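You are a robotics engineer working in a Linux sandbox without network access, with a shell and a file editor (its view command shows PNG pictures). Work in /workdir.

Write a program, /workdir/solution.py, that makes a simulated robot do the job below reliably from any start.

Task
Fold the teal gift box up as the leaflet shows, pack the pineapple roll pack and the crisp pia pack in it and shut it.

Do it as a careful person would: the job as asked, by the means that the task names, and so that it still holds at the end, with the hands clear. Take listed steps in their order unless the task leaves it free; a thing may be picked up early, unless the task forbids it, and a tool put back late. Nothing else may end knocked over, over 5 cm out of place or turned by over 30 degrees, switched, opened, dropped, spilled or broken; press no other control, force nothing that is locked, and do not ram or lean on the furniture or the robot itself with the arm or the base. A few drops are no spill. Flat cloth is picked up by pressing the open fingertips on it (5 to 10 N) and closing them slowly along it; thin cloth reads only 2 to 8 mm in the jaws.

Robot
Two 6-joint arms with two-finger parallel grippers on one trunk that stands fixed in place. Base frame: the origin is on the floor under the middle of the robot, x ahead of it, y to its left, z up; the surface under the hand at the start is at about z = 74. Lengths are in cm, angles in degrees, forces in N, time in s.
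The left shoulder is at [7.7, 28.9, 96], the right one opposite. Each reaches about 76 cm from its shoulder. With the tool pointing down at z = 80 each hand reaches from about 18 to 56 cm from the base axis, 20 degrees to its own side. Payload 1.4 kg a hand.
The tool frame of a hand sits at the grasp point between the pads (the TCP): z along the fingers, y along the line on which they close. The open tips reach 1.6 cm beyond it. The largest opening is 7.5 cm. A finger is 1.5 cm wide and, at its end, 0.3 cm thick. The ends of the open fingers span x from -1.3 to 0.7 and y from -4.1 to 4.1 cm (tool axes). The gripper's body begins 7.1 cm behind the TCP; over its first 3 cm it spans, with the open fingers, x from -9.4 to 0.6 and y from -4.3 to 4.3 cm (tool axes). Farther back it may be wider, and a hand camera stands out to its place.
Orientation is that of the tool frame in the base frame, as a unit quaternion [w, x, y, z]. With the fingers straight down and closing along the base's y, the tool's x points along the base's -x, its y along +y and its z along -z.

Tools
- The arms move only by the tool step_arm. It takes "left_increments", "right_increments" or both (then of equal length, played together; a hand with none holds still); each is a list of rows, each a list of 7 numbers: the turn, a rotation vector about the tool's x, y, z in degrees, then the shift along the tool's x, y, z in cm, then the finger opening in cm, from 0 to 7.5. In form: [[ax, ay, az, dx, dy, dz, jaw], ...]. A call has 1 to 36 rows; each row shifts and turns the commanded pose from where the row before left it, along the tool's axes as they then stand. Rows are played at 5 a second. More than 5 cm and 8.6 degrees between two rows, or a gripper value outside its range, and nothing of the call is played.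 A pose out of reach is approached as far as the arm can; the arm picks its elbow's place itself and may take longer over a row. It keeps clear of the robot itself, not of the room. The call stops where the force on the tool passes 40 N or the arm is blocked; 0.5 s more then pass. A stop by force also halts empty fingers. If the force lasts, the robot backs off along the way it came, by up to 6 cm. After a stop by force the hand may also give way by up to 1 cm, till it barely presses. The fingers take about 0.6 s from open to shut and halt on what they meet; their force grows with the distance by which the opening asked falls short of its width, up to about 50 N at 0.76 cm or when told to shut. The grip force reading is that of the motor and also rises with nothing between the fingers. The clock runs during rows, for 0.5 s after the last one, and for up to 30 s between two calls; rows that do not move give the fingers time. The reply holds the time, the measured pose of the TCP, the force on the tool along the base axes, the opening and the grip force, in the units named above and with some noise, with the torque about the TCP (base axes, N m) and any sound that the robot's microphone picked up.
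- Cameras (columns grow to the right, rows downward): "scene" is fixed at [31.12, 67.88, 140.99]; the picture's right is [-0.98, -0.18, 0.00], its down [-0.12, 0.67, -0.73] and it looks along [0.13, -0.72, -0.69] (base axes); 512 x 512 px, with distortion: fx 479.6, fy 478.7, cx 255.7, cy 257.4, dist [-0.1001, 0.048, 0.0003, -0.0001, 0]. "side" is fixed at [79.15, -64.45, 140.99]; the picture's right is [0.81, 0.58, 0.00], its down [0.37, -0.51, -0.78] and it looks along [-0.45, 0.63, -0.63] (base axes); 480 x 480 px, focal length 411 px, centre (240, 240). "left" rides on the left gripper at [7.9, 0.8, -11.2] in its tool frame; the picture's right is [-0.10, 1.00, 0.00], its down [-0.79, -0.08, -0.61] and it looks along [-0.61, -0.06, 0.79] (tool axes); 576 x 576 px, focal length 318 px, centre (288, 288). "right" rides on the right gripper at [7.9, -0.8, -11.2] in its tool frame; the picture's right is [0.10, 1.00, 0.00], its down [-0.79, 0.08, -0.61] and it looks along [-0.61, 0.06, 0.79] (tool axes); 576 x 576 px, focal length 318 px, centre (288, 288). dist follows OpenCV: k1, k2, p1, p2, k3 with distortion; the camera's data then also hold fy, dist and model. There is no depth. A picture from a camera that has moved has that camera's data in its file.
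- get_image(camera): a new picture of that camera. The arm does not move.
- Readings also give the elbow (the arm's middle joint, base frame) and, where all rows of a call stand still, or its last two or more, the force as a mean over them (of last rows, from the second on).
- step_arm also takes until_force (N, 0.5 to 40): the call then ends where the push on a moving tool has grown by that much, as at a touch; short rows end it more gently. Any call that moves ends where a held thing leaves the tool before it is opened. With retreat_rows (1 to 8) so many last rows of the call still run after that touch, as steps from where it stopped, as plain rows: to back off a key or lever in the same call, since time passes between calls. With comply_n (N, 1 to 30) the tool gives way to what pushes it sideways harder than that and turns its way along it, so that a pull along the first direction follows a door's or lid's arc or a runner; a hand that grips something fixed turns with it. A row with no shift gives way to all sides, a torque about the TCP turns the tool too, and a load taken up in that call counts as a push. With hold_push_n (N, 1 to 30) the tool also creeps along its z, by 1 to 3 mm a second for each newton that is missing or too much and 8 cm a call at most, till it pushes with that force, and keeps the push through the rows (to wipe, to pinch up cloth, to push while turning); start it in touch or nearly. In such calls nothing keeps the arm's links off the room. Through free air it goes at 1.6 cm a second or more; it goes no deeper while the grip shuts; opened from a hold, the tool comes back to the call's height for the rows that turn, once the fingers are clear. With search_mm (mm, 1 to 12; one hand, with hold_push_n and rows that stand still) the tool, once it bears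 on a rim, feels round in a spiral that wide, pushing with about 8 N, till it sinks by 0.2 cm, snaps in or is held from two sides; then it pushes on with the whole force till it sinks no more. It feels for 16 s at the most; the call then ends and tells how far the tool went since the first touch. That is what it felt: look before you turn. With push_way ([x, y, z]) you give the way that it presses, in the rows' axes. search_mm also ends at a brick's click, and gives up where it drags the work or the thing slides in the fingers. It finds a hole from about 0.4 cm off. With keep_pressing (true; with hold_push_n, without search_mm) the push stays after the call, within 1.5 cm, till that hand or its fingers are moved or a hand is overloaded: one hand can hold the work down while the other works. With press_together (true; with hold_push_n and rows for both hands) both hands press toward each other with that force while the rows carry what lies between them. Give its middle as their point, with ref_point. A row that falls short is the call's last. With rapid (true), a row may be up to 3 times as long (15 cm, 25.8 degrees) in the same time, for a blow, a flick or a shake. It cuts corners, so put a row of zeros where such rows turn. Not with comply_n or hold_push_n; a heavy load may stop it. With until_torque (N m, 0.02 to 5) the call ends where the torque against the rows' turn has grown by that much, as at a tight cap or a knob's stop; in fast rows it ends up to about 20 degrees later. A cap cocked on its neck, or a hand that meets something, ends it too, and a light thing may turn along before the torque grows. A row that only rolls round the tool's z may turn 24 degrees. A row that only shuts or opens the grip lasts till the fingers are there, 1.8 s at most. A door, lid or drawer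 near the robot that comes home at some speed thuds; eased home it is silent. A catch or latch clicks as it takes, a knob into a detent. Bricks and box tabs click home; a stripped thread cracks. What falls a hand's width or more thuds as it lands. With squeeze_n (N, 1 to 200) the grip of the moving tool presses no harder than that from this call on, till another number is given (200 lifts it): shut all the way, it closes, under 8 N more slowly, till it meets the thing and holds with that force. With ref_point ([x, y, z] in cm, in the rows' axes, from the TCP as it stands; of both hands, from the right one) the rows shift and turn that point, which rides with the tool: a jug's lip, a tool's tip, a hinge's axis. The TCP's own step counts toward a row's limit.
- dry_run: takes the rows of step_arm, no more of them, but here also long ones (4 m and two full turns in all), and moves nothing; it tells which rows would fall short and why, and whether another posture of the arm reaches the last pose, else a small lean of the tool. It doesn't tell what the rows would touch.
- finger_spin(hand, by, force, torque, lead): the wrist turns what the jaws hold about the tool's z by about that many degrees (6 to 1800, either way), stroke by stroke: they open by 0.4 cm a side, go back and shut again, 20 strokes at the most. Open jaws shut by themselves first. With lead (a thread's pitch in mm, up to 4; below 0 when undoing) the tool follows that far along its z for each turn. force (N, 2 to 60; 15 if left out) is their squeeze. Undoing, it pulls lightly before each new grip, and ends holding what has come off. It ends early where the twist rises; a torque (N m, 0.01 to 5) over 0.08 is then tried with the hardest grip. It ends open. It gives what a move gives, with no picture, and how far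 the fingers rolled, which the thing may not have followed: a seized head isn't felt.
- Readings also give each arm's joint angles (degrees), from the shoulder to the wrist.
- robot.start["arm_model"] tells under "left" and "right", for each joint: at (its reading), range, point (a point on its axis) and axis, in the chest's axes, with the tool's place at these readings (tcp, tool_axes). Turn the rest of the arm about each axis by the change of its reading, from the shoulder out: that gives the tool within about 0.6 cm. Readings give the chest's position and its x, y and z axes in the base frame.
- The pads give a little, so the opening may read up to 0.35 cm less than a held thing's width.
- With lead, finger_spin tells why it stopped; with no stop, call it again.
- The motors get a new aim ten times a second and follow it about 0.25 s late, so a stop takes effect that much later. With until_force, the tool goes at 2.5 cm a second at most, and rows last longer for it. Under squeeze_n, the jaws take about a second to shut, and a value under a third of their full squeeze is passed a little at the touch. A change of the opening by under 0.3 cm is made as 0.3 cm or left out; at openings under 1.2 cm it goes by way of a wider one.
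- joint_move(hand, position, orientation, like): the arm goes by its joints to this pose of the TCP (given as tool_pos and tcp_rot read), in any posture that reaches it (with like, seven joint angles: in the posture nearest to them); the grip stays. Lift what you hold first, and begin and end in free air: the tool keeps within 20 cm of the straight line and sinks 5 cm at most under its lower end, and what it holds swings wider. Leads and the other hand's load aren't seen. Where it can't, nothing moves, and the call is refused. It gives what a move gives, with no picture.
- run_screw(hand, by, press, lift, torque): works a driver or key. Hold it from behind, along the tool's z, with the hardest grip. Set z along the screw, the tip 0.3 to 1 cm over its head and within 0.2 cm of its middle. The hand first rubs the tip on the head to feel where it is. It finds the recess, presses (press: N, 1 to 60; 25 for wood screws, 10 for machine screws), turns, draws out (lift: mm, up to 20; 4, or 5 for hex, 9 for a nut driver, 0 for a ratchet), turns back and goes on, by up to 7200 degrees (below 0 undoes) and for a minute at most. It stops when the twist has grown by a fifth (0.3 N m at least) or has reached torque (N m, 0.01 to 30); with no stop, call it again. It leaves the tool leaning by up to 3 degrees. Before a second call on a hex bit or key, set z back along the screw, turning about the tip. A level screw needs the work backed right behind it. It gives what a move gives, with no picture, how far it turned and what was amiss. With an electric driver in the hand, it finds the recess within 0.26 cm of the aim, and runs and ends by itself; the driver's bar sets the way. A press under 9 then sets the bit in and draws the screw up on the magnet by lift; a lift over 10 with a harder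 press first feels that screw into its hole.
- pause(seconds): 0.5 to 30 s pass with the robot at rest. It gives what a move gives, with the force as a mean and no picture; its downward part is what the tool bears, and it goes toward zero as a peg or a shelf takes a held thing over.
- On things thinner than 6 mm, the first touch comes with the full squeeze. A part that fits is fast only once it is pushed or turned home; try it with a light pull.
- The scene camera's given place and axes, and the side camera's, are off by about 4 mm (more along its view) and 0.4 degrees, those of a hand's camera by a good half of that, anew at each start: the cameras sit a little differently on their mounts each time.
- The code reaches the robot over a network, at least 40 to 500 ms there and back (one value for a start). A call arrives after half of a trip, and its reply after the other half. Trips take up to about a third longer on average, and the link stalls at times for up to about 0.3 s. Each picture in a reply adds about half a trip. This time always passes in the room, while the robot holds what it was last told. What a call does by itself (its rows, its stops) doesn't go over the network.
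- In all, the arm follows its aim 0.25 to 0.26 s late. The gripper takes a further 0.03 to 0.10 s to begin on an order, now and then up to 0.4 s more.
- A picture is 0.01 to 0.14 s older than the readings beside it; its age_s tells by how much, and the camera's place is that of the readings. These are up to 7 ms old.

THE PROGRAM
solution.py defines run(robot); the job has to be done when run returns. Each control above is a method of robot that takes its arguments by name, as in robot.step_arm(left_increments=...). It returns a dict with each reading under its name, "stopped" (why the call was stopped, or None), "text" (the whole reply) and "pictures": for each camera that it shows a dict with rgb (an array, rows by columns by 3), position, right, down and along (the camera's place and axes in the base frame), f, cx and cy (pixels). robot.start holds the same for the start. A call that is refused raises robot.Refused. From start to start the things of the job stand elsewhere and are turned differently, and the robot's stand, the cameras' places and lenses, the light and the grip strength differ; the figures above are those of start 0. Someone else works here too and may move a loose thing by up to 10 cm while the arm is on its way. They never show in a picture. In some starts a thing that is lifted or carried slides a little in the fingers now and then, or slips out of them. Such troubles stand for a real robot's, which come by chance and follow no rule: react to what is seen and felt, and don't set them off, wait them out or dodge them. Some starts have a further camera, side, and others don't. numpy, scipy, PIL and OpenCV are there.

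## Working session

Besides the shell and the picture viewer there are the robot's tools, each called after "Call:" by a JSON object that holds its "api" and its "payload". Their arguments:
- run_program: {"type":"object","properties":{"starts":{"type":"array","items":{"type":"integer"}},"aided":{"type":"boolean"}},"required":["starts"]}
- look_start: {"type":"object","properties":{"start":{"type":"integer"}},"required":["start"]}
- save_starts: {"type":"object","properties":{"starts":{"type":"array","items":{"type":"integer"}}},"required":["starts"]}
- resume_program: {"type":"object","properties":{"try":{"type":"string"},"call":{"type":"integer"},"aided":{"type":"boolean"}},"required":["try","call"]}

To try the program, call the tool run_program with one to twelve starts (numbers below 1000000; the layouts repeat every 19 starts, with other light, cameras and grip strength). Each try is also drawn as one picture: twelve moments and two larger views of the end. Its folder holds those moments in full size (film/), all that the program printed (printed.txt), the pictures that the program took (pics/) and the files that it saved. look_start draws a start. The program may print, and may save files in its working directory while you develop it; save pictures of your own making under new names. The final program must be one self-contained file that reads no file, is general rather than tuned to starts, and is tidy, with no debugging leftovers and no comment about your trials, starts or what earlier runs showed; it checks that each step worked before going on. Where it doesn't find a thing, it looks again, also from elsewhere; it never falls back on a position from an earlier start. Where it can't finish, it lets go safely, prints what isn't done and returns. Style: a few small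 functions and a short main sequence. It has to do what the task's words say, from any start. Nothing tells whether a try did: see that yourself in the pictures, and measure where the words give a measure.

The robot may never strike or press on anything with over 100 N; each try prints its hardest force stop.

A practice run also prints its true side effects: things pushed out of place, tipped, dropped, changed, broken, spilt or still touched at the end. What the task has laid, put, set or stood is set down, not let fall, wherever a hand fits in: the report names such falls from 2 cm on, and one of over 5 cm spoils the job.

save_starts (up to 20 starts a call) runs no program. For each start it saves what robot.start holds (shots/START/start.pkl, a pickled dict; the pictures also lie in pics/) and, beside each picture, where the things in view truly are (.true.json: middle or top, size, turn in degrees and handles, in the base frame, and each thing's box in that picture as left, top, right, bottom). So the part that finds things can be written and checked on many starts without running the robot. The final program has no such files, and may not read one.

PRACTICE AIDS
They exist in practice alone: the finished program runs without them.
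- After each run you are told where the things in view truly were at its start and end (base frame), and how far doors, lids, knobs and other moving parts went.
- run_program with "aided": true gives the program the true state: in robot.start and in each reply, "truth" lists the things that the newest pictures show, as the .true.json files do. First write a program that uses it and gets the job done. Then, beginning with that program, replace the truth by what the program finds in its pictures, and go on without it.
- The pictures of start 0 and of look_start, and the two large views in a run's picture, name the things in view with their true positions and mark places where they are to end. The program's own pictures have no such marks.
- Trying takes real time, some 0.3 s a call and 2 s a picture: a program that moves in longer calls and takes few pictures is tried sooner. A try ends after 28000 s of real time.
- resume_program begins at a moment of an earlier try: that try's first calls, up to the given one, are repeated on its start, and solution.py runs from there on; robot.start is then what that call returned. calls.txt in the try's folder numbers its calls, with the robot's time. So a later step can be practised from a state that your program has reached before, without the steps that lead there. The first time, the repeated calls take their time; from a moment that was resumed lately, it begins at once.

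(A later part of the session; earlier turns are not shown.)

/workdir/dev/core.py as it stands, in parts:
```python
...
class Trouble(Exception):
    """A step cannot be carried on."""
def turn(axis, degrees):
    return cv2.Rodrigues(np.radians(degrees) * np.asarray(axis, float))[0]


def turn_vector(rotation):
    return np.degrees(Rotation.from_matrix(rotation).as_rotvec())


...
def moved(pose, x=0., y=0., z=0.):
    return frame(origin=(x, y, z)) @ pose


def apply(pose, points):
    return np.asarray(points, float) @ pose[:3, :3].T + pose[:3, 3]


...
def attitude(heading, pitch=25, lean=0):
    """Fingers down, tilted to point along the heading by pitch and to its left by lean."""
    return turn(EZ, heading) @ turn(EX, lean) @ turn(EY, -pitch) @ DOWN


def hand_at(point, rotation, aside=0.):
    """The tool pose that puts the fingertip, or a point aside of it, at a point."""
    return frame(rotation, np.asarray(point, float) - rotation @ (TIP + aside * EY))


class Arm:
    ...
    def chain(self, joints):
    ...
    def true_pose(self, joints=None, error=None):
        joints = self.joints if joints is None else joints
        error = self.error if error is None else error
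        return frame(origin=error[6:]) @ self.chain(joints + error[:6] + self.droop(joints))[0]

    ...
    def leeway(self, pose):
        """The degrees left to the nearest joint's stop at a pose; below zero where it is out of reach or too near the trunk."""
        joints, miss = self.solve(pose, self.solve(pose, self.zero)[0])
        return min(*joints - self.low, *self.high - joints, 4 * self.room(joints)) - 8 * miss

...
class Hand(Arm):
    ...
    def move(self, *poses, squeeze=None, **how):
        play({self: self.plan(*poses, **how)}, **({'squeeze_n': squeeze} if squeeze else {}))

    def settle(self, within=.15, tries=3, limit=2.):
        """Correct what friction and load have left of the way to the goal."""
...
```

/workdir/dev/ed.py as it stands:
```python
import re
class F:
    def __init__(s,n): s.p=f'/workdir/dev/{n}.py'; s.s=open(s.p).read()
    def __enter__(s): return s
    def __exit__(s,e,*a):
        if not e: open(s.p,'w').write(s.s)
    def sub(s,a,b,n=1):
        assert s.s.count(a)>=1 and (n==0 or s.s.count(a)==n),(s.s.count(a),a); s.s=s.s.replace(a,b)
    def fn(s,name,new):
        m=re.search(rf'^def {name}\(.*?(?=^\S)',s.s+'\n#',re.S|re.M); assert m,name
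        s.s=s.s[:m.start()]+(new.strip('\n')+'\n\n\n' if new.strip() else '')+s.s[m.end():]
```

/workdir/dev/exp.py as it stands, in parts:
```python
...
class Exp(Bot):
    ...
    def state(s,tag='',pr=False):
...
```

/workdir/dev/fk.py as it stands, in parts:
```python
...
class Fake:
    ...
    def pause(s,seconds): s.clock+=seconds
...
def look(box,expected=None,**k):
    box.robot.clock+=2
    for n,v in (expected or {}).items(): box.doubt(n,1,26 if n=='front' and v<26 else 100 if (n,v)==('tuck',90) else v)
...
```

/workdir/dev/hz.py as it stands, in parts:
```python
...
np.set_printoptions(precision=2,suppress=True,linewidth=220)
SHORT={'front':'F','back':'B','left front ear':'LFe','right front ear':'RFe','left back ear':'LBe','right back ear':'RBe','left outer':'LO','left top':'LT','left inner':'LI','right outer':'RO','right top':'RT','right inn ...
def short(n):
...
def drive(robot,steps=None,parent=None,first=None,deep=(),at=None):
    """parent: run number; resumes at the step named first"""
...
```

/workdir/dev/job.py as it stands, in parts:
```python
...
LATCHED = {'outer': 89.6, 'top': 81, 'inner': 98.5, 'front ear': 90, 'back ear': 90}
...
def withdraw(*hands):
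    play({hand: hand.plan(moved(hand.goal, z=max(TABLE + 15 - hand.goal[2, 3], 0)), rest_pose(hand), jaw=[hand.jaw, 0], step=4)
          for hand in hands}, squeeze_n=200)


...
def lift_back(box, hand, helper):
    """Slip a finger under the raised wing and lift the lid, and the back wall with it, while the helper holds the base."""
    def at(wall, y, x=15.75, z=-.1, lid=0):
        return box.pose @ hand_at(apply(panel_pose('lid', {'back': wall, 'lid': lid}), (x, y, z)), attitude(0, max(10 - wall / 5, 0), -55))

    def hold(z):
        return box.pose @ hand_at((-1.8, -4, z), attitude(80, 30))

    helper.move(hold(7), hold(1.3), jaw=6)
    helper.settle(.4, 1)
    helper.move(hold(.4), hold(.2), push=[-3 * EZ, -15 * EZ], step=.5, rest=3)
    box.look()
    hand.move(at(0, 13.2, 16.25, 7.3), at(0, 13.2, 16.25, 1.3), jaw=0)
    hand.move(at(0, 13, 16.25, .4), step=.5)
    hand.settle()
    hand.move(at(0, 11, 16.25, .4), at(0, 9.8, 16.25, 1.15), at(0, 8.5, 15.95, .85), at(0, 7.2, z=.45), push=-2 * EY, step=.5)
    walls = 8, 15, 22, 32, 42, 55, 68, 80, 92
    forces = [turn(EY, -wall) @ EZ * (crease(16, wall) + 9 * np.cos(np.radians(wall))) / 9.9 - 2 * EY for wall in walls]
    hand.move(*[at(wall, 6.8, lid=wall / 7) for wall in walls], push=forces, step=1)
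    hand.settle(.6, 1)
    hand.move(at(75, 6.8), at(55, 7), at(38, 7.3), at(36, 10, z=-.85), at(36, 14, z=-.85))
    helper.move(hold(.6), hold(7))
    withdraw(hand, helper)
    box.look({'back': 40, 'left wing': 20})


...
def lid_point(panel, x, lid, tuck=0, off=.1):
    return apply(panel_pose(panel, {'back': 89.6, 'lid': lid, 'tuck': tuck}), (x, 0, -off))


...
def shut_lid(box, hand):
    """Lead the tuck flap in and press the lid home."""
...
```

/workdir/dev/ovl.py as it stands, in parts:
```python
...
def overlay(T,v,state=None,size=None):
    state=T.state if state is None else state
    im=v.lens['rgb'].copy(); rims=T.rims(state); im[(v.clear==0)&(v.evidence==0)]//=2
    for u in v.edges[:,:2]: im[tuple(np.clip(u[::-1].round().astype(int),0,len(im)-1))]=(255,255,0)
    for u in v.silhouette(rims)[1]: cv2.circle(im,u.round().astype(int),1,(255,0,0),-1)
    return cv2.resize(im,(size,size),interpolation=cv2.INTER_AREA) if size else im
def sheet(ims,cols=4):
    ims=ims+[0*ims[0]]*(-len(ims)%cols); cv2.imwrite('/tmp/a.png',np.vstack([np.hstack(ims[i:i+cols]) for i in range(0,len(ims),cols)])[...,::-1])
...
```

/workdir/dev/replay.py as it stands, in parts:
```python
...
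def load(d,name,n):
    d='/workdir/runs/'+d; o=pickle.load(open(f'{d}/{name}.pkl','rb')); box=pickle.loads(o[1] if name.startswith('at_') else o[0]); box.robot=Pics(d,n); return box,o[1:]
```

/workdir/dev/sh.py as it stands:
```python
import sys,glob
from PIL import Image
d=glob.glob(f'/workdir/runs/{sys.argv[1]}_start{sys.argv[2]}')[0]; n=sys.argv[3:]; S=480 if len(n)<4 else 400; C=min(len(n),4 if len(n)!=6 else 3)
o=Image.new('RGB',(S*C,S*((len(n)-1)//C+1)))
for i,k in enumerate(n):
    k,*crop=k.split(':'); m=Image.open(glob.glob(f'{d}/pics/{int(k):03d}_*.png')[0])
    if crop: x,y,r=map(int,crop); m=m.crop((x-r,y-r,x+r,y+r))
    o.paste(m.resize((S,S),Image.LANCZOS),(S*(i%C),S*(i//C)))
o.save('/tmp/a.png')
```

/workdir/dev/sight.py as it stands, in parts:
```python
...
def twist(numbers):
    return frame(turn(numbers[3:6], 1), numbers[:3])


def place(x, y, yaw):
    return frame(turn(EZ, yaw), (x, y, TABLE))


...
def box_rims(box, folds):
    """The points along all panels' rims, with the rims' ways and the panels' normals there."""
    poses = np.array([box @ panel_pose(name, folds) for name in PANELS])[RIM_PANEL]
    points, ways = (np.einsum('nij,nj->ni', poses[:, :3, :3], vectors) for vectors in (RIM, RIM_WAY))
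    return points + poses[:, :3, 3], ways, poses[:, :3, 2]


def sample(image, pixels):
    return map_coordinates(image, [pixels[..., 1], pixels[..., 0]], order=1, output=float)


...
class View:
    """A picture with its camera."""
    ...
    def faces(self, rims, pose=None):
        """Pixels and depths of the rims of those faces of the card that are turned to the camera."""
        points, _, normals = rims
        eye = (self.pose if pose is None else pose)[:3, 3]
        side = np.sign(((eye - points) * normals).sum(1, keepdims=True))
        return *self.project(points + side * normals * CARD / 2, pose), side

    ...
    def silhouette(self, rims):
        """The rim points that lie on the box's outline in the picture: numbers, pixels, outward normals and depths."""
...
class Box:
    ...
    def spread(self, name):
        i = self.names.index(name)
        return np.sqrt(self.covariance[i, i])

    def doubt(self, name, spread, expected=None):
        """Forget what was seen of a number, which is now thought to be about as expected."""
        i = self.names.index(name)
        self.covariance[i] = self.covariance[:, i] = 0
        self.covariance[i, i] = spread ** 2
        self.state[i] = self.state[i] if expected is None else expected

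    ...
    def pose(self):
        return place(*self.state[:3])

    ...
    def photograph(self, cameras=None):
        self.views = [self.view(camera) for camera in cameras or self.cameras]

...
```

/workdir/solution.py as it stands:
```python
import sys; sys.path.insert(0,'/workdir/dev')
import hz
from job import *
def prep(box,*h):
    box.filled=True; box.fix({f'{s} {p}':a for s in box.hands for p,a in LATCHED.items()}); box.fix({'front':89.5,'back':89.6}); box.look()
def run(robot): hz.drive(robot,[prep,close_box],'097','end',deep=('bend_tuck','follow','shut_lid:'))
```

```bash
cd /workdir && cat > dev/ld <<'EOF'
#!/bin/bash
# dev/ld RUN START FROM TO [exclude]: calls with deep truth
/workdir/dev/ll $1 $2 $3 $4 | grep -vE "withdraw|${5:-zzz}" | sed -E 's/ F \[.*gap [0-9.]+//; s/^ true /@/' | awk '/^@/{printf " %s",$0; next}{printf "\n%s",$0}' | cut -c1-170
EOF
chmod +x dev/ld; dev/ld 098 14 644 900
```

```text
#645 prep:5 [41.6 1.4 3.3] d[-0.6 0.2 0.3] q0.75 LW=93 RW=91/95
== close_box after call 648 t=0
649 hold_tuck:490 R at [6 -11.3 19.8] err [0 0 0.1] w 5.02/0 @[42.2 1.2 3 0] F=90 B=90 LO=90 LT=81 LI=98 RO=90 RT=80 RI=99 lid=-1 LW=95 RW=95 tk=1
651 hold_tuck:491 R at [6.1 -4.2 19.7] err [0.2 0.1 0.5] w 5.02/0 @[42.2 1.2 3 0] 
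653 hold_tuck:492 R at [6 -4.3 19] err [0 0 -0.2] w 5.02/0 @[42.2 1.2 3 0] 
655 hold_tuck:493 R at [6 -4.3 19] err [0.1 0 -0.2] w 0.21/56 @[42.2 1.2 3 0] tk=0
657 hold_tuck:494 R at [6 -4.3 18.8] err [0 0 -0.3] w 0.21/56 @[42.2 1.2 3 0] 
#659 hold_tuck:495 [41.5 1.5 2.7] d[-0.7 0.3 -0.3] q0.79 LW=93 RW=92/95
663 bend_tuck:530 R at [4.6 -4.4 17.5] err [-0.2 -0.1 -0.3] w 0.21/56 @[42.1 1.1 4 2] lid=2 tk=81
665 bend_tuck:531 R at [4.9 -4.3 17.5] err [0 0 -0.3] w 0.21/56 @[42.2 1.2 4 2] 
668 bend_tuck:533 R at [5.6 -4.4 18.9] err [0.4 0 0.3] w 0.21/56 @[43.6 1.5 3 1] lid=4 tk=46
670 bend_tuck:534 R at [5.4 -4.4 18.7] err [0.2 -0.1 0.1] w 1.99/0 @[43.6 1.5 3 0] lid=1
672 bend_tuck:535 R at [2.6 -9 21.3] err [0.3 -0.1 0.3] w 1.99/0 @[43.6 1.5 3 0]  @[43.6 1.5 3 0] 
#676 bend_tuck:537 [42.9 1.6 2.8] d[-0.7 0.1 -0.2] q0.76 LW=93 RW=92/95 tk=46.
680 guide_tuck:559 L at [7.6 -0.2 22.2] err [-0.3 -0.2 0.6] w 5.02/0
681 guide_tuck:560 L at [6.1 0 19.5] err [0 0 -0.3] w 5.02/0
682 guide_tuck:561 L at [6.2 0 19.7] err [0 0 -0.1] w 5.02/0
683 follow:554 L at [-1.1 0.4 12.3] err [-0.2 0.4 -0.8] w 5.04/0 @[43.6 1.5 3 0] B=91 lid=55 tk=48
685 follow:555 L at [-0.8 0.1 12.9] err [0.1 0.2 -0.3] w 5.04/0 @[43.6 1.5 3 0] lid=52
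687 follow:555 L at [-0.7 0.1 13] err [0.3 0.1 -0.1] w 5.02/0 @[43.6 1.5 3 0] lid=51
#689 follow:556 [42.9 1.7 3.3] d[-0.7 0.2 0.3] q0.70 lid=53 LW=93 RW=92/95 tk=48.
693 follow:554 L at [-2.4 0.7 9.1] err [-0.7 0.6 -1] w 5.04/1 @[44.1 1.5 3 0] lid=76
695 follow:555 L at [-1.5 0.2 9.9] err [0.2 0.2 -0.2] w 5.04/1 @[44.8 1.5 3 0] lid=73
697 follow:555 L at [-1.5 0 10] err [0.2 0 0] w 5.04/0 @[44.8 1.5 3 0] lid=72
#699 follow:556 [44.1 1.7 3] d q0.67 lid=67?/72 LW=93 RW=92/95 tk=115?/48
703 follow:554 L at [-3.2 0.9 6.9] err [-0.5 0.9 -1] w 5.04/0 @[44.8 1.5 3 0] lid=84 tk=47
705 follow:555 L at [-2.7 0.1 7.7] err [0.1 0.1 -0.2] w 5.04/0 @[44.8 1.5 3 0] 
707 follow:555 L at [-2.5 0.2 7.9] err [0.3 0.2 0] w 5.02/0 @[44.8 1.5 3 0] lid=83
#709 follow:556 [45.8 1.8 1.5] d[-0.5 0.2 -0.5] q0.68 lid=78?/83 LW=93 RW=92/95 tk=110?/47
713 shut_lid:576 L at [-4.8 0.3 6.8] err [-0.7 0.2 -0.5] w 7.50/0 @[46.3 1.6 2 0] lid=81
#715 shut_lid:577 [45.7 1.8 1.7] d[-0.6 0.2 -0.3] q0.73 lid=83 LW=93 RW=92/95 tk=46.
719 shut_lid:582 L at [-3.9 0.1 14.4] err [0 0.1 0] w 7.50/0 @[46.3 1.6 2 0] RFe=90 lid=50
#722 shut_lid:584 [45.8 1.8 2] d q0.70 lid=53/50 LW=93 RW=92/95 tk=47.
== STOP could not shut the lid
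```

```bash
cd /workdir && grep -n -B1 -A1 '^!' runs/098_start14/log.txt | cut -c1-200; cat > /tmp/e.py <<'EOF'
from ed import F
with F('job') as f:
    f.sub("""    box.robot.pause(seconds=15)
    hand.move(at(73), at(62), at(52))
""","""    box.robot.pause(seconds=10)
    hand.move(at(74), at(64), at(54), push=-2 * EZ)
    hand.move(hand.goal)
""")
    f.fn('guide_tuck','''
def guide_tuck(box, hand):
    """Lower the lid between two fingertips: one on the lid, and one that holds the tuck flap in behind the front wall."""
    def at(lid, tuck, lean, off=0.):
        point = lid_point('tuck', 28.8, lid, tuck) + turn(EY, -max(lid + tuck, 82)) @ (off + lean / 250, 0, -2.2)
        return box.pose @ hand_at(point, attitude(-90, 52, lean), -2.5)

    start = box['lid'], box['tuck'], 65
    hand.move(moved(at(*start, 3), y=14, z=1), at(*start, 3), jaw=5, squeeze=200)
    hand.move(at(*start, .4), step=.8)
    hand.settle(.2, 2)
    for way in LID_WAYS:
        way = np.maximum(way, (start[0], start[1], -90))
        hand.move(*[at(*stop) for stop in way], push=[turn(EY, -.7 * lid) @ EZ * -2.2 for lid in way[:, 0]], step=.6, swing=4)
        hand.settle(.25, 2)
        box.look({'lid': way[-1, 0], 'tuck': way[-1, 1]})
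        if box['tuck'] < 72:
            raise Trouble('the tuck flap has slipped from the finger')
''')
    f.sub("\n\ndef sided(","""LID_WAYS = [  # lid, tuck, lean
    [(3, 65, 65), (5, 80, 65), (7, 92, 65)], [(20, 94, 45), (33, 96, 22), (44, 100, 0)], [(49, 108, 1), (55, 115, 6)], [(62, 115, 13), (70, 110, 20)]]


def sided(""")
EOF
dev/py /tmp/e.py; dev/py dev/fk.py 0 1 2 3 4 5 8 15 | grep -v '{}$'; sed -i "s/deep=('bend_tuck',/deep=(/" solution.py
```

```text
2 t=873 dq4 [-6, -1] {'slide:290 l off 0.1': 6.4}
```

Call:
{"api": "resume_program", "payload": {"try": "097_start14", "call": 644, "aided": true}}

```text
start 14: the program ran to its end; ended at 1017 s after 43 calls; force stops 0; side effects: none; picture: runs/099_start14/film.png
truly, at the start (base frame, cm): teal gift box middle [43.9, 5.6, 74.1], turned -108.0 degrees; pineapple roll pack middle [61.5, 30.3, 74.9], turned -22.0 degrees; teal gift box inside top [44.3, 5.5, 74.3], turned -108.0 degrees; crisp pia pack middle [43.2, -22.9, 74.9], turned 22.0 degrees; teal gift box right front ear middle [32.2, -1.7, 74.1], turned to -0.0 degrees (shut 90.0, open 0.0); teal gift box right inner wall middle [38.2, -11.6, 74.1], turned to 0.0 degrees (shut 90.0, open 0.0); teal gift box right wall top middle [39.3, -8.4, 74.1], turned to 0.0 degrees (shut 90.0, open 0.0); teal gift box right outer wall middle [40.3, -5.2, 74.1], turned to -0.0 degrees (shut 90.0, open 0.0); teal gift box front wall middle [35.4, 8.4, 74.1], turned to 0.0 degrees (shut 90.0, open 0.0); teal gift box right back ear middle [49.0, -7.2, 74.1], turned to 0.0 degrees (shut 90.0, open 0.0); teal gift box back wall middle [52.4, 2.8, 74.1], turned to -0.0 degrees (shut 90.0, open 0.0); teal gift box left front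 ear middle [38.8, 18.5, 74.1], turned to -0.0 degrees (shut 90.0, open 0.0); teal gift box right lid wing middle [57.9, -8.9, 74.1], turned to 0.0 degrees (shut 90.0, open 0.0); teal gift box left outer wall middle [47.5, 16.5, 74.1], turned to -0.0 degrees (shut 90.0, open 0.0); teal gift box left inner wall middle [49.5, 22.9, 74.1], turned to 0.0 degrees (shut 90.0, open 0.0); teal gift box lid middle [60.8, 0.1, 74.1], turned to -0.0 degrees (shut 90.0, open 0.0)
truly, at the end (base frame, cm): teal gift box middle [42.7, 1.5, 74.1], turned -86.0 degrees; pineapple roll pack middle [42.4, 2.0, 75.2], turned 3.0 degrees; teal gift box inside top [43.1, 1.5, 74.3], turned -86.0 degrees; crisp pia pack middle [42.9, 1.0, 77.0], turned 3.0 degrees; teal gift box left lid wing middle [45.7, 8.7, 86.0], turned to 94.6 degrees (shut 90.0, open 0.0); teal gift box left wall top middle [42.2, 9.5, 80.3], turned to 81.0 degrees (shut 90.0, open 0.0); teal gift box left outer wall middle [42.2, 9.8, 77.2], turned to 89.6 degrees (shut 90.0, open 0.0); teal gift box left inner wall middle [42.2, 9.1, 77.4], turned to 98.3 degrees (shut 90.0, open 0.0); teal gift box right wall top middle [43.2, -6.5, 80.3], turned to 80.4 degrees (shut 90.0, open 0.0); teal gift box tuck flap middle [46.0, 1.7, 93.3], turned to 50.6 degrees (shut 90.0, open 0.0); teal gift box right outer wall middle [43.2, -6.9, 77.2], turned to 89.6 degrees (shut 90.0, open 0.0); teal gift box right inner wall middle [43.2, -6.1, 77.4], turned to 98.9 degrees (shut 90.0, open 0.0); teal gift box lid middle [48.3, 1.8, 86.0], turned to 1.4 degrees (shut 90.0, open 0.0); teal gift box front wall middle [36.8, 1.1, 77.2], turned to 89.5 degrees (shut 90.0, open 0.0); teal gift box back wall middle [48.6, 1.8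, 77.2], turned to 90.5 degrees (shut 90.0, open 0.0)
truly, parts that move: teal gift box right front ear turns from 90 (shut) to 0 (open) degrees: -0 at the start, -0 to 89.5 on the way, 89.5 at the end; teal gift box right inner wall turns from 90 (shut) to 0 (open) degrees: 0 at the start, 0 to 98.9 on the way, 98.9 at the end; teal gift box right wall top turns from 90 (shut) to 0 (open) degrees: 0 at the start, 0 to 80.4 on the way, 80.4 at the end; teal gift box right outer wall turns from 90 (shut) to 0 (open) degrees: -0 at the start, -0 to 89.6 on the way, 89.6 at the end; teal gift box front wall turns from 90 (shut) to 0 (open) degrees: 0 at the start, 0 to 89.5 on the way, 89.5 at the end; teal gift box right back ear turns from 90 (shut) to 0 (open) degrees: 0 at the start, 0 to 0 on the way, 0 at the end; teal gift box back wall turns from 90 (shut) to 0 (open) degrees: -0 at the start, -0 to 90.5 on the way, 90.5 at the end; teal gift box left front ear turns from 90 (shut) to 0 (open) degrees: -0 at the start, -0 to -0 on the way, -0 at the end
Trouble while trying to shut the lid: the left hand is caught
STOP in close_box could not shut the lid
```

```bash
cd /workdir && dev/ld 099 14 655 900 'hold_tuck|bend_tuck:5.. R'
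```

```text
#666 bend_tuck:540 [42 1.6 2.9] d[-0.7 0.1 -1.1] q0.75 LW=93 RW=92/95 tk=50.
670 guide_tuck:558 L at [5.2 -0.3 26.4] err [-0.5 -0.3 -0.2] w 5.02/0
671 guide_tuck:559 L at [5.3 -0.2 24] err [-0.1 -0.2 0] w 5.02/0
672 guide_tuck:563 L at [2.4 -0.1 20.2] err [0 -0.1 0.3] w 5.00/0
673 guide_tuck:564 L at [2.4 0 20.2] err [0 0 0.3] w 5.00/0
674 guide_tuck:564 L at [2.5 0.1 20] err [0.1 0.1 0.1] w 5.00/0
#675 guide_tuck:565 [42.1 1.7 4] d[-0.6 0.2 0] q0.78 lid=7 LW=93 RW=91/95 tk=89/81
679 guide_tuck:563 L at [1.8 -2 16.7] err [3.6 -1.8 4.6] w 5.04/1
680 back_off:64 L at [1.8 -2.1 17.1] err [0 -0.1 0.4] w 6.54/0
681 back_off:64 L at [1.6 1.4 20.9] err [0.1 0 0.2] w 7.50/0
683 back_off:67 L at [-6.2 25.7 20.3] err [0.1 0 0.3] w 0.00/43
#684 close_box:592 [42.1 1.7 3.9] d[-0.6 0.2 -0.1] q0.78 lid=5/1 LW=94? RW=93? tk=113/51
== STOP could not shut the lid
```

```bash
cd /workdir && dev/ll 099 14 672 680 | cut -c1-120; cat > dev/kj.py <<'EOF'
import sys,pickle,numpy as np
np.set_printoptions(precision=0,suppress=True,linewidth=200)
f=open(f'/workdir/runs/{sys.argv[1]}_start{sys.argv[2]}/kin.pkl','rb')
try:
    while 1:
        n,side,c,aim,q,drag,trim,push,rows=pickle.load(f)
        if int(sys.argv[3])<=n<=int(sys.argv[4]): print(n,side[0],aim,(q-aim).round(1).tolist(),len(rows))
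except EOFError: pass
EOF
dev/py dev/kj.py 099 14 670 680; ls runs/099_start14/pics | grep png | tail -8 | tr '\n' ' '; ls runs/099_start14/film; python3 - <<'EOF'
import pickle
s=pickle.load(open('/workdir/shots/0/start.pkl','rb')); print(s['arm_model']['left']['range'])
EOF
```

```text
672 guide_tuck:563 L at [2.4 -0.1 20.2] err [0 -0.1 0.3] w 5.00/0 F [0 1 5] gap 3.4
673 guide_tuck:564 L at [2.4 0 20.2] err [0 0 0.3] w 5.00/0 F [0 0 6] gap 3.6
674 guide_tuck:564 L at [2.5 0.1 20] err [0.1 0.1 0.1] w 5.00/0 F [0 0 5] gap 4.4
#675 guide_tuck:565 [42.1 1.7 4] d[-0.6 0.2 0] q0.78 lid=7 LW=93 RW=91/95 tk=89/81
679 guide_tuck:563 L at [1.8 -2 16.7] err [3.6 -1.8 4.6] w 5.04/1 F [-3 0 8] gap 6.6
680 back_off:64 L at [1.8 -2.1 17.1] err [0 -0.1 0.4] w 6.54/0 F [0 0 0] gap 0.2
670 l [ 33.   2. 132. -34.  70. -75.] [0.6, -0.3, 0.3, 0.6, -0.1, -0.0] 19
671 l [ 34.   5. 136. -41.  70. -75.] [0.3, -0.1, -0.2, 0.4, 0.1, 0.2] 5
672 l [ 37.   8. 145. -54.  74. -74.] [-0.3, -0.3, 0.0, -0.2, -0.8, 0.1] 11
673 l [ 37.   8. 145. -54.  74. -74.] [0.1, -0.2, 0.0, -0.4, 0.3, 0.1] 2
674 l [ 37.   8. 145. -54.  74. -74.] [-0.2, 0.0, 0.1, -0.4, -0.0, 0.1] 2
679 l [ 27.  20. 115.   7.  45. -45.] [-0.4, -2.4, -1.8, -7.6, -1.1, -1.6] 19
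680 l [ 27.  18. 113.  -1.  44. -47.] [0.0, -0.3, -0.4, 0.4, -0.2, -0.2] 5
734_scene.png 735_right.png 736_left.png 737_side.png 743_scene.png 744_right.png 745_left.png 746_side.png 00_947s.png
01_947s.png
02_947s.png
03_960s.png
04_960s.png
05_988s.png
06_988s.png
07_1001s.png
08_1001s.png
09_1016s.png
10_1016s.png
11_1017s.png
[[-148.0, 173.0], [-88.0, 118.0], [0.0, 0.0], [2.0, 175.0], [-88.0, 88.0], [2.0, 178.0], [-118.0, 118.0]]
```

```bash
cd /workdir && python3 dev/sh.py 099 14 734:180:230:90 736 737:250:200:80
```

```text
(no output)
```

View /tmp/a.png

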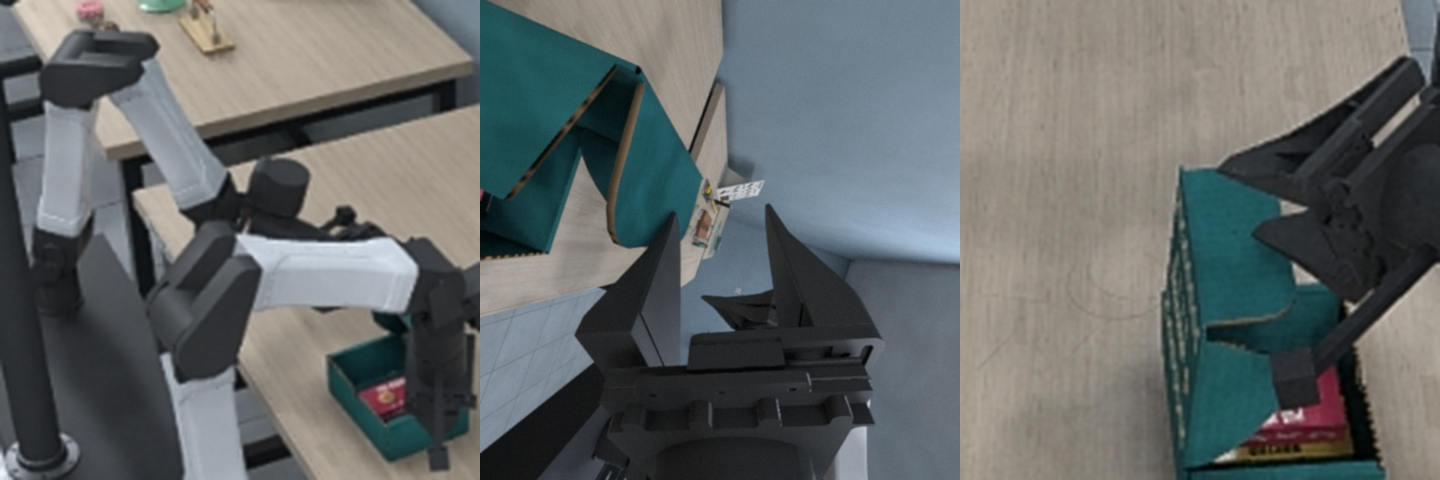

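```bash
cd /workdir && cat dev/replay.py; sed -n 1,25p dev/ovl.py
```

```text
"""offline: a robot that serves a run's pictures from a given picture number on"""
import pickle,json,glob,sys
from job import *
from ovl import overlay,sheet
np.set_printoptions(precision=2,suppress=True,linewidth=220)
class Pics:
    def __init__(s,d,n): s.d,s.n=d,n
    def get_image(s,camera):
        f=next(f for f in sorted(glob.glob(f'{s.d}/pics/*_{camera}.png'),key=lambda f:int(f.split('/')[-1].split('_')[0])) if int(f.split('/')[-1].split('_')[0])>=s.n)
        s.n=int(f.split('/')[-1].split('_')[0])+1; p=json.load(open(f[:-3]+'json')); p['rgb']=cv2.imread(f)[...,::-1].copy(); return {'pictures':{camera:p}}
def load(d,name,n):
    d='/workdir/runs/'+d; o=pickle.load(open(f'{d}/{name}.pkl','rb')); box=pickle.loads(o[1] if name.startswith('at_') else o[0]); box.robot=Pics(d,n); return box,o[1:]
from sight import *
import sight
def overlay(T,v,state=None,size=None):
    state=T.state if state is None else state
    im=v.lens['rgb'].copy(); rims=T.rims(state); im[(v.clear==0)&(v.evidence==0)]//=2
    for u in v.edges[:,:2]: im[tuple(np.clip(u[::-1].round().astype(int),0,len(im)-1))]=(255,255,0)
    for u in v.silhouette(rims)[1]: cv2.circle(im,u.round().astype(int),1,(255,0,0),-1)
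    return cv2.resize(im,(size,size),interpolation=cv2.INTER_AREA) if size else im
def sheet(ims,cols=4):
    ims=ims+[0*ims[0]]*(-len(ims)%cols); cv2.imwrite('/tmp/a.png',np.vstack([np.hstack(ims[i:i+cols]) for i in range(0,len(ims),cols)])[...,::-1])
class Still:
    def __init__(s,start): s.start=start
```

```bash
cd /workdir && cat > /tmp/a.py <<'EOF'
from replay import *
box,a=load('099_start14','pre675',734)
box.fix({'lid':7,'tuck':81,'left wing':94.6,'right wing':94.8,'back':90})
H=box.hands['left']; i=box.names.index(('left',9)); box.prior[i:i+6]=[1,1,1,3,3,3]
box.look(loose=.1,reaches=(30,20,16,10,6,4,3))
v=box.views[2]; T=v.pose@np.linalg.inv(box.mounts['left'])
print(box.state[:3],box.state[i:i+6],'tip true-believed',apply(T,TIP-2.5*EY)-H.tip(-2.5),'rot',turn_vector(T[:3,:3]@H.true_pose()[:3,:3].T)); print(H.error); print(H.chain(H.joints)[1][3:])
sheet([overlay(box,v,size=480) for v in box.views[1:]],3)
EOF
dev/py /tmp/a.py
```

```text
[42.03  1.66  3.19] [ 0.07  0.42 -0.09 -0.53 -0.03  1.8 ] tip true-believed [-0.43  0.06  0.47] rot [-0.2  -1.95 -0.51]
[ 0.23  0.14 -0.1   4.27  2.49  0.42  0.99 -0.2  -0.51]
[[ 0.6   0.8  -0.  ]
 [ 0.14 -0.1   0.98]
 [-0.58  0.79  0.17]]
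```

View /tmp/a.png

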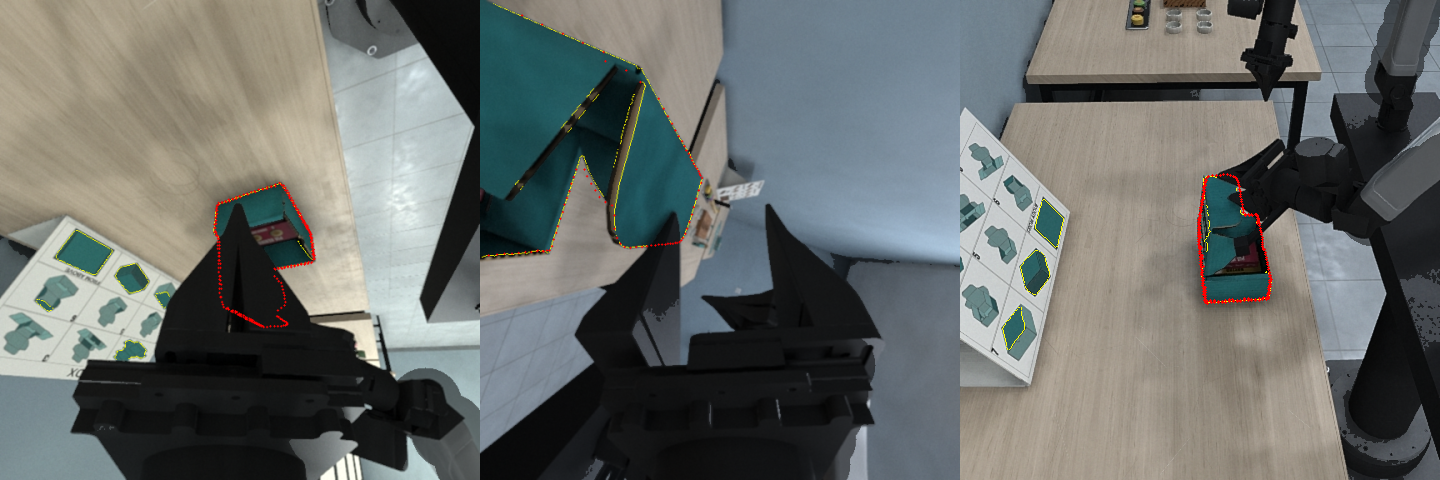

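```bash
cd /workdir && cat > /tmp/a.py <<'EOF'
from replay import *
import os
def picno(d,n):
    # picture number of call n
    import re
    L=[l for l in open(f'/workdir/runs/{d}/calls.txt')]
    return L
for d,n,p,t in ('099_start14',675,734,(7,81)),('099_start14',684,743,(1,51)):
  for slop in (.13,.22),(.25,.6),(.4,1.2):
   for cams in (None,['scene','right','left']):
    box,(a,k)=load(d,f'pre{n}',p)
    for s in box.hands: i=box.names.index((s,9)); box.prior[i:i+6]=np.repeat(slop,3)
    box.look(*a,**k,cameras=cams); print(n,t,slop,cams is None,box.state[:3],round(box['lid'],1),round(box['tuck'],1),round(box.spread('tuck'),1))
EOF
dev/py /tmp/a.py; tail -12 runs/099_start14/calls.txt | cut -c1-100
```

```text
675 (7, 81) (0.13, 0.22) True [42.1   1.74  4.02] 7.0 89.4 2.9
675 (7, 81) (0.13, 0.22) False [42.17  1.69  3.71] 7.2 86.0 3.1
675 (7, 81) (0.25, 0.6) True [42.08  1.76  4.02] 6.6 85.8 2.9
675 (7, 81) (0.25, 0.6) False [42.15  1.6   3.7 ] 6.3 83.3 1.9
675 (7, 81) (0.4, 1.2) True [42.07  1.74  3.92] 6.2 82.5 1.9
675 (7, 81) (0.4, 1.2) False [42.16  1.65  3.76] 6.2 82.3 1.9
684 (1, 51) (0.13, 0.22) True [42.13  1.75  3.92] 5.3 112.9 3.7
684 (1, 51) (0.13, 0.22) False [42.25  1.69  3.55] 6.4 89.4 15.0
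684 (1, 51) (0.25, 0.6) True [42.07  1.77  3.85] 5.2 113.3 3.8
684 (1, 51) (0.25, 0.6) False [42.18  1.77  3.64] 6.4 89.4 15.0
684 (1, 51) (0.4, 1.2) True [42.04  1.77  3.75] 5.4 114.4 3.6
684 (1, 51) (0.4, 1.2) False [42.16  1.79  3.64] 6.5 89.4 15.0
676 1001.8 s get_image
677 1002.2 s get_image
678 1002.6 s get_image
679 1007.6 s step_arm
680 1009.4 s step_arm
681 1011.1 s step_arm
682 1013.9 s step_arm
683 1015.4 s step_arm
684 1015.7 s get_image
685 1016.1 s get_image
686 1016.5 s get_image
687 1016.8 s get_image
```

```bash
cd /workdir && cat > /tmp/a.py <<'EOF'
from replay import *
box,_=load('099_start14','pre684',743); box.photograph(['scene','right','left']); V=box.views
closed={v.camera:(np.maximum(v.red,v.green)<78)&(v.evidence<=0) for v in V}
S=pickle.load(open('/workdir/shots/0/start.pkl','rb')); op={}
for c in 'left','right':
    v=View(c,S['pictures'][c]); m=(np.maximum(v.red,v.green)<78)&(v.green<1.3*v.red); m[:230]=0; op[c]=cv2.morphologyEx(m.astype(np.uint8),cv2.MORPH_CLOSE,np.ones((15,15)))
    m=closed[c].copy(); m[:230]=0; closed[c]=cv2.morphologyEx(m.astype(np.uint8),cv2.MORPH_CLOSE,np.ones((15,15)))
E={f'{s} {w} ear':84 for s in('left','right') for w in('front','back')}; L={f'{s} {p}':a for s in box.hands for p,a in LATCHED.items()}; L.update(front=89.5,back=89.6); W={'left wing':94,'right wing':94}
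ST=[(33,{},{'back':0,'left wing':15,'front':20,'left inner':13,'right inner':13}),(35.7,{},{'back':40,'lid':0,'left wing':15,'front':20,'left inner':13,'right inner':13}),(42,{},{'back':82,'lid':0,'front':75,**dict.fromkeys(E,-3)}),(42,{},{'back':82,'lid':0,'front':80,**E}),(42,L,{'lid':0,'tuck':0,**W}),(42,L,{'lid':0,'tuck':50,**W}),(42,{**L,**W},{'lid':50,'tuck':67}),(42,{**L,**W,'tuck':90},{'lid':88})]
def ev(point,h,p,mask):
    o=[]
    for x,fx,fr in ST:
        names=list(fr); info=np.diag(1/np.r_[1.2,1.2,4,[15]*len(fr),[.18,.18,.18,.35,.35,.35]*2]**2)
        for v in V:
            if v.camera=='scene': continue
            H=box.hands[v.camera]; P=v.pose=sided(H,(*point[:2],TABLE+point[2]),h,p)@box.mounts[v.camera]
            def rims(d): return box_rims(place(x+d[0],d[1],d[2]),{**fx,**{n:fr[n]+d[3+i] for i,n in enumerate(names)}})
            n,px,no,de=v.silhouette(rims(np.zeros(40))); k=sample(mask[v.camera],px)<.5; n,px,no,de=n[k],px[k],no[k],de[k]; J=[]
            for d in .01*np.eye(len(info)):
                s=d[-12:-6] if v.camera=='left' else d[-6:]
                J.append(((v.faces([q[n] for q in rims(d)],P@twist(s))[0]-px)*no).sum(1)/np.hypot(1,.12*318/de)/.01)
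            J=np.array(J); info+=.25*J@J.T
        sd=np.sqrt(np.diag(np.linalg.inv(info))); o.append('%.2f,%.2f|'%tuple(sd[:2])+','.join('%.0f'%s for s in sd[3:3+len(fr)]))
    print(point,h,p,mask is op,round(box.hands['left'].leeway(sided(box.hands['left'],(*point[:2],TABLE+point[2]),h,p))),' '.join(o).replace('0.','.'))
ev((34,27,20),-60,22,closed); ev((34,27,20),-60,22,op); ev((34,24,23),-65,35,op); ev((36,22,26),-70,30,op); ev((36,22,26),-70,30,closed); ev((38,24,22),-80,45,op); ev((34,18,28),-55,30,op)
EOF
dev/py /tmp/a.py
```

```text
(34, 27, 20) -60 22 False 30 .18,.16|0,2,1,1,1 .18,.15|2,2,2,1,1,1 .19,.16|1,3,1,1,2,1,2 .19,.16|1,2,1,14,9,12,15 .22,.19|3,15,15,15 .22,.19|3,15,15,15 .22,.20|0,2 .22,.19|1
(34, 27, 20) -60 22 True 30 .19,.16|0,1,1,1,1 .18,.15|1,2,1,1,1,1 .18,.15|1,1,1,1,1,1,2 .19,.15|1,1,8,15,6,15,7 .21,.17|1,2,4,4 .21,.17|1,1,4,4 .22,.19|1,12 .22,.18|1
(34, 24, 23) -65 35 True 30 .19,.15|0,1,1,1,1 .18,.15|1,2,1,1,1,1 .18,.15|1,1,1,1,1,1,1 .18,.15|1,1,1,14,7,14,7 .20,.16|1,2,4,4 .21,.17|0,1,4,4 .21,.17|0,2 .21,.17|1
(36, 22, 26) -70 30 True 20 .20,.15|0,1,1,2,2 .20,.15|1,2,1,1,2,2 .19,.16|1,1,1,1,1,1,2 .19,.16|1,1,1,14,7,14,7 .21,.17|0,1,4,4 .20,.17|0,1,4,4 .21,.17|0,1 .22,.18|1
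(36, 22, 26) -70 30 False 20 .20,.15|0,1,1,2,2 .20,.15|1,2,1,1,2,3 .20,.16|1,1,1,1,2,1,2 .19,.16|1,1,1,14,7,14,7 .22,.18|1,2,6,6 .21,.18|0,15,6,6 .21,.18|0,2 .22,.18|1
(38, 24, 22) -80 45 True 22 .19,.15|0,1,1,2,2 .19,.14|1,1,1,1,2,2 .19,.16|1,1,1,1,1,1,1 .18,.16|1,1,1,7,7,7,8 .18,.16|0,1,5,5 .18,.16|0,1,5,6 .18,.16|0,1 .18,.16|0
(34, 18, 28) -55 30 True 26 .21,.17|0,1,1,2,2 .21,.16|1,2,2,1,2,2 .20,.16|1,1,1,1,2,1,2 .19,.16|1,1,1,14,5,14,5 .20,.17|1,2,3,3 .21,.17|0,1,3,3 .21,.18|0,2 .21,.18|2
```

```bash
cd /workdir && cat > /tmp/e.py <<'EOF'
from ed import F
with F('sight') as f:
    f.sub("""        for i in range(9, 15):
            self.doubt((camera, i), self.prior[self.names.index((camera, i))], 0)
""","""        strain = 4 if camera in self.hands and self.hands[camera].push.any() else 1
        for i in range(9, 15):
            self.doubt((camera, i), strain * self.prior[self.names.index((camera, i))], 0)
""")
with F('job') as f:
    f.sub("(34, 27, TABLE + 20), -60, 22)","(34, 25, TABLE + 23), -65, 35)")
    f.sub("jaw=[hand.jaw, 0], step=4)","jaw=[hand.jaw, OPEN], step=4, rest=3)")
    a=f.s.index('LID_WAYS = ['); b=f.s.index('\n\ndef sided')
    f.s=f.s[:a]+'''LID_WAYS = [  # lid, tuck, lean, opening
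    [(3, 65, 65, 6), (5, 82, 65, 6), (6, 100, 65, 6)],
    [(7, 100, 20, 6), (8, 100, -28, 6), (10, 102, -29, 4.3), (22, 112, -18, 4.3)],
    [(38, 115, -2, 4.3), (54, 115, 14, 4.3)],
    [(62, 115, 22, 4.3), (70, 111, 30, 4.3)]]
'''+f.s[b:]
    f.fn('guide_tuck','''
def guide_tuck(box, hand):
    """Lower the lid between two fingertips: one on the lid, and one that holds the tuck flap in behind the front wall."""
    def touch(lid, tuck, off=0.):
        return lid_point('tuck', 28.8, lid, tuck) + turn(EY, -max(lid + tuck, 82)) @ (off, 0, -2.3)

    def at(lid, tuck, lean, jaw, off=0.):
        return box.pose @ hand_at(touch(lid, tuck, off), attitude(-90, 52, lean), -jaw / 2)

    start = box['lid'], box['tuck'], 65, 6
    hand.move(moved(at(*start, 3), y=14, z=1), at(*start, 3), jaw=6, squeeze=200)
    hand.move(at(*start, .6), step=.8)
    hand.settle(.2, 2)
    for way in LID_WAYS:
        way = np.maximum(way, (start[0], start[1], start[0] - 40, 0))
        hand.move(*[at(*stop) for stop in way], jaw=way[:, 3], push=[turn(EY, -.6 * lid) @ EZ * -2.5 for lid in way[:, 0]], step=.6, swing=4)
        hand.settle(.25, 2)
        box.look({'lid': way[-1, 0], 'tuck': way[-1, 1]})
        if box['tuck'] < 72:
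            raise Trouble('the tuck flap has slipped from the finger')
''')
    f.sub("lid_point('lid', 18.7, lid, off=off), attitude(-90, 52, 18)","lid_point('lid', 19.3, lid, off=off), attitude(-90, 52, 22)")
EOF
dev/py /tmp/e.py; dev/py dev/fk.py 0 1 2 3 4 5 8 15 | grep -v '{}$'
```

```text
2 t=885 dq4 [-6, -1] {'slide:293 l off 0.1': 6.4}
```

Call:
{"api": "resume_program", "payload": {"try": "097_start14", "call": 644, "aided": true}}

```text
start 14: the program ran to its end; ended at 1036 s after 65 calls; force stops 0; side effects: none; picture: runs/100_start14/film.png
truly, at the start (base frame, cm): teal gift box middle [43.9, 5.6, 74.1], turned -108.0 degrees; pineapple roll pack middle [61.5, 30.3, 74.9], turned -22.0 degrees; teal gift box inside top [44.3, 5.5, 74.3], turned -108.0 degrees; crisp pia pack middle [43.2, -22.9, 74.9], turned 22.0 degrees; teal gift box right front ear middle [32.2, -1.7, 74.1], turned to -0.0 degrees (shut 90.0, open 0.0); teal gift box right inner wall middle [38.2, -11.6, 74.1], turned to 0.0 degrees (shut 90.0, open 0.0); teal gift box right wall top middle [39.3, -8.4, 74.1], turned to 0.0 degrees (shut 90.0, open 0.0); teal gift box right outer wall middle [40.3, -5.2, 74.1], turned to -0.0 degrees (shut 90.0, open 0.0); teal gift box front wall middle [35.4, 8.4, 74.1], turned to 0.0 degrees (shut 90.0, open 0.0); teal gift box right back ear middle [49.0, -7.2, 74.1], turned to 0.0 degrees (shut 90.0, open 0.0); teal gift box back wall middle [52.4, 2.8, 74.1], turned to -0.0 degrees (shut 90.0, open 0.0); teal gift box left front ear middle [38.8, 18.5, 74.1], turned to -0.0 degrees (shut 90.0, open 0.0); teal gift box right lid wing middle [57.9, -8.9, 74.1], turned to 0.0 degrees (shut 90.0, open 0.0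); teal gift box left outer wall middle [47.5, 16.5, 74.1], turned to -0.0 degrees (shut 90.0, open 0.0); teal gift box left inner wall middle [49.5, 22.9, 74.1], turned to 0.0 degrees (shut 90.0, open 0.0); teal gift box lid middle [60.8, 0.1, 74.1], turned to -0.0 degrees (shut 90.0, open 0.0)
truly, at the end (base frame, cm): teal gift box middle [44.0, 1.4, 74.1], turned -85.0 degrees; pineapple roll pack middle [43.4, 1.9, 75.2], turned 5.0 degrees; teal gift box inside top [44.4, 1.5, 74.3], turned -85.0 degrees; crisp pia pack middle [43.9, 1.0, 77.0], turned 5.0 degrees; teal gift box left lid wing middle [43.9, 8.5, 83.5], turned to 94.5 degrees (shut 90.0, open 0.0); teal gift box left wall top middle [43.3, 9.4, 80.3], turned to 81.0 degrees (shut 90.0, open 0.0); teal gift box tuck flap middle [40.2, 1.1, 88.9], turned to 62.7 degrees (shut 90.0, open 0.0); teal gift box right lid wing middle [45.0, -5.5, 83.5], turned to 94.7 degrees (shut 90.0, open 0.0); teal gift box left outer wall middle [43.3, 9.8, 77.2], turned to 89.6 degrees (shut 90.0, open 0.0); teal gift box right wall top middle [44.6, -6.6, 80.3], turned to 80.4 degrees (shut 90.0, open 0.0); teal gift box left inner wall middle [43.3, 9.0, 77.4], turned to 98.3 degrees (shut 90.0, open 0.0); teal gift box lid middle [46.3, 1.6, 84.8], turned to 36.0 degrees (shut 90.0, open 0.0); teal gift box right outer wall middle [44.7, -6.9, 77.2], turned to 89.6 degrees (shut 90.0, open 0.0); teal gift box right inner wall middle [44.6, -6.2, 77.4], turned to 98.9 degrees (shut 90.0, open 0.0); teal gift box front wall middle [38.1, 0.9, 77.2], turned to 89.8 degrees (shut 90.0, open 0.0); teal gift box back wall middle [49.8, 1.9, 77.2], turned to 91.1 degrees (shut 90.0, open 0.0)
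truly, parts that move: teal gift box right front ear turns from 90 (shut) to 0 (open) degrees: -0 at the start, -0 to 89.5 on the way, 89.5 at the end; teal gift box right inner wall turns from 90 (shut) to 0 (open) degrees: 0 at the start, 0 to 98.9 on the way, 98.9 at the end; teal gift box right wall top turns from 90 (shut) to 0 (open) degrees: 0 at the start, 0 to 80.4 on the way, 80.4 at the end; teal gift box right outer wall turns from 90 (shut) to 0 (open) degrees: -0 at the start, -0 to 89.6 on the way, 89.6 at the end; teal gift box front wall turns from 90 (shut) to 0 (open) degrees: 0 at the start, 0 to 89.8 on the way, 89.8 at the end; teal gift box right back ear turns from 90 (shut) to 0 (open) degrees: 0 at the start, 0 to 0 on the way, 0 at the end; teal gift box back wall turns from 90 (shut) to 0 (open) degrees: -0 at the start, -0 to 91.3 on the way, 91.1 at the end; teal gift box left front ear turns from 90 (shut) to 0 (open) degrees: -0 at the start, -0 to -0 on the way, -0 at the end
STOP in close_box could not shut the lid
```

```bash
cd /workdir && dev/ld 100 14 655 900 'hold_tuck|bend_tuck:5.. R' | sed -E 's/ LW=.*RW=[^ ]*//'
```

```text
#666 bend_tuck:543 [42 1.8 3] d[-0.6 0.2 0] q0.76 tk=50/47
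670 guide_tuck:563 L at [5.4 -0.2 26.7] err [-0.3 -0.2 0] w 6.02/0
671 guide_tuck:564 L at [5.4 0 24.5] err [0 0 0.1] w 6.02/0
672 guide_tuck:568 L at [3.1 0.1 20.3] err [0.1 0.1 0.6] w 5.99/0
673 guide_tuck:569 L at [3 0.1 19.9] err [0 0.1 0.1] w 5.99/0
#674 guide_tuck:570 [42 1.8 3.5] d[-0.6 0.2 0.5] q0.77 lid=4 tk=96.
678 guide_tuck:568 L at [1 -0.3 14.9] err [-0.3 -0.3 0.7] w 4.31/1
679 guide_tuck:569 L at [1.1 -0.2 14.3] err [-0.2 -0.2 0] w 4.29/1
680 guide_tuck:569 L at [1.3 0.1 14.3] err [0 0.1 0] w 4.29/1
#681 guide_tuck:570 [42.1 1.8 3.8] d[-0.6 0.2 0.8] q0.79 lid=22 tk=112/106
685 guide_tuck:568 L at [-2.3 0.1 10.5] err [-0.2 0.1 -0.1] w 4.31/2
#686 guide_tuck:570 [42.5 2 3.7] d[-0.6 0.2 -0.3] q0.73 lid=54 tk=107.
690 guide_tuck:568 L at [-2.6 -0.1 9] err [0.6 -0.1 0.8] w 4.31/2
691 guide_tuck:569 L at [-2.7 -0.2 8.9] err [0.5 -0.2 0.7] w 4.29/1
692 guide_tuck:569 L at [-2.8 -0.2 8.9] err [0.5 -0.2 0.7] w 4.31/2
#693 guide_tuck:570 [43.8 2.1 3.4] d[-0.6 0.2 0.4] q0.71 lid=65/61 tk=102.
697 shut_lid:584 L at [-3.6 -0.3 8.2] err [0.9 -0.2 0.9] w 7.50/0 @[45.4 1.4 4 0] F=90 B=91 RFe=90 LO=90 LT=81 LI=98 RO=90 RT=80 RI=99 lid=61 tk=71
#699 shut_lid:585 [44.8 1.6 3.4] d[-0.6 0.2 -0.6] q0.74 lid=63/61 tk=70.
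703 shut_lid:590 L at [-5.4 0.7 14.3] err [0.2 0.1 0] w 7.50/0 @[44 1.4 5 0] lid=36 tk=63
#706 shut_lid:592 [43.4 1.7 4.8] d[-0.6 0.3 -0.2] q0.75 lid=38 tk=63.
== STOP could not shut the lid
```

```bash
cd /workdir && cat > /tmp/e.py <<'EOF'
from ed import F
with F('job') as f:
    a=f.s.index('LID_WAYS = ['); b=f.s.index('\n\ndef sided')
    f.s=f.s[:a]+'''LID_WAYS = [  # lid, tuck, lean, opening
    [(3, 65, 65, 6), (5, 82, 65, 6), (6, 100, 65, 6)],
    [(7, 100, 20, 6), (8, 100, -28, 6), (10, 102, -29, 4.3), (22, 112, -18, 4.3), (38, 118, -3, 4.3)],
    [(53, 119, 12, 4.3)],
    [(62, 119, 21, 4.3), (70, 113, 30, 4.3)]]
'''+f.s[b:]
    f.sub("def guide_tuck(box, hand):","""def back_up(box, hand):
    \"\"\"Set the fingertips behind the box, so that it cannot slide away.\"\"\"
    def at(x, y, z):
        return box.pose @ sided(hand, (x, y, z), -87, 45, -12)

    hand.move(at(9, 17, 9), at(9, 2, 3.5), jaw=0, squeeze=200)
    hand.move(at(6.3, 2, 3.5), step=.7)
    hand.settle(.3, 1)


def guide_tuck(box, hand, helper):""")
    f.sub("""    for way in LID_WAYS:
""","""    for way in LID_WAYS:
        if way is LID_WAYS[2]:
            back_up(box, helper)
""")
    f.sub("def shut_lid(box, hand):","def shut_lid(box, hand, helper):")
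    f.sub("        guide_tuck(box, hand)\n","        guide_tuck(box, hand, helper)\n")
    f.sub("""    withdraw(hand)
    box.look({'lid': 88""","""    helper.move(moved(helper.goal, x=2), moved(helper.goal, 2, 14 * helper.sign, 5))
    withdraw(hand, helper)
    box.look({'lid': 88""")
    f.sub("shut_lid, left, tries=1)","shut_lid, left, right, tries=1)")
EOF
dev/py /tmp/e.py; dev/py dev/fk.py 0 1 2 3 | grep -v '{}$'; cat > solution.py <<'EOF'
import sys; sys.path.insert(0,'/workdir/dev')
import hz
from job import *
def prep(box,*h): box.look({'lid':40,'tuck':65})
def run(robot): hz.drive(robot,[prep,close_box],'100',at=706,deep=('shut_lid:',))
EOF
```

```text
2 t=894 dq4 [-6, -1] {'slide:293 l off 0.1': 6.4}
```

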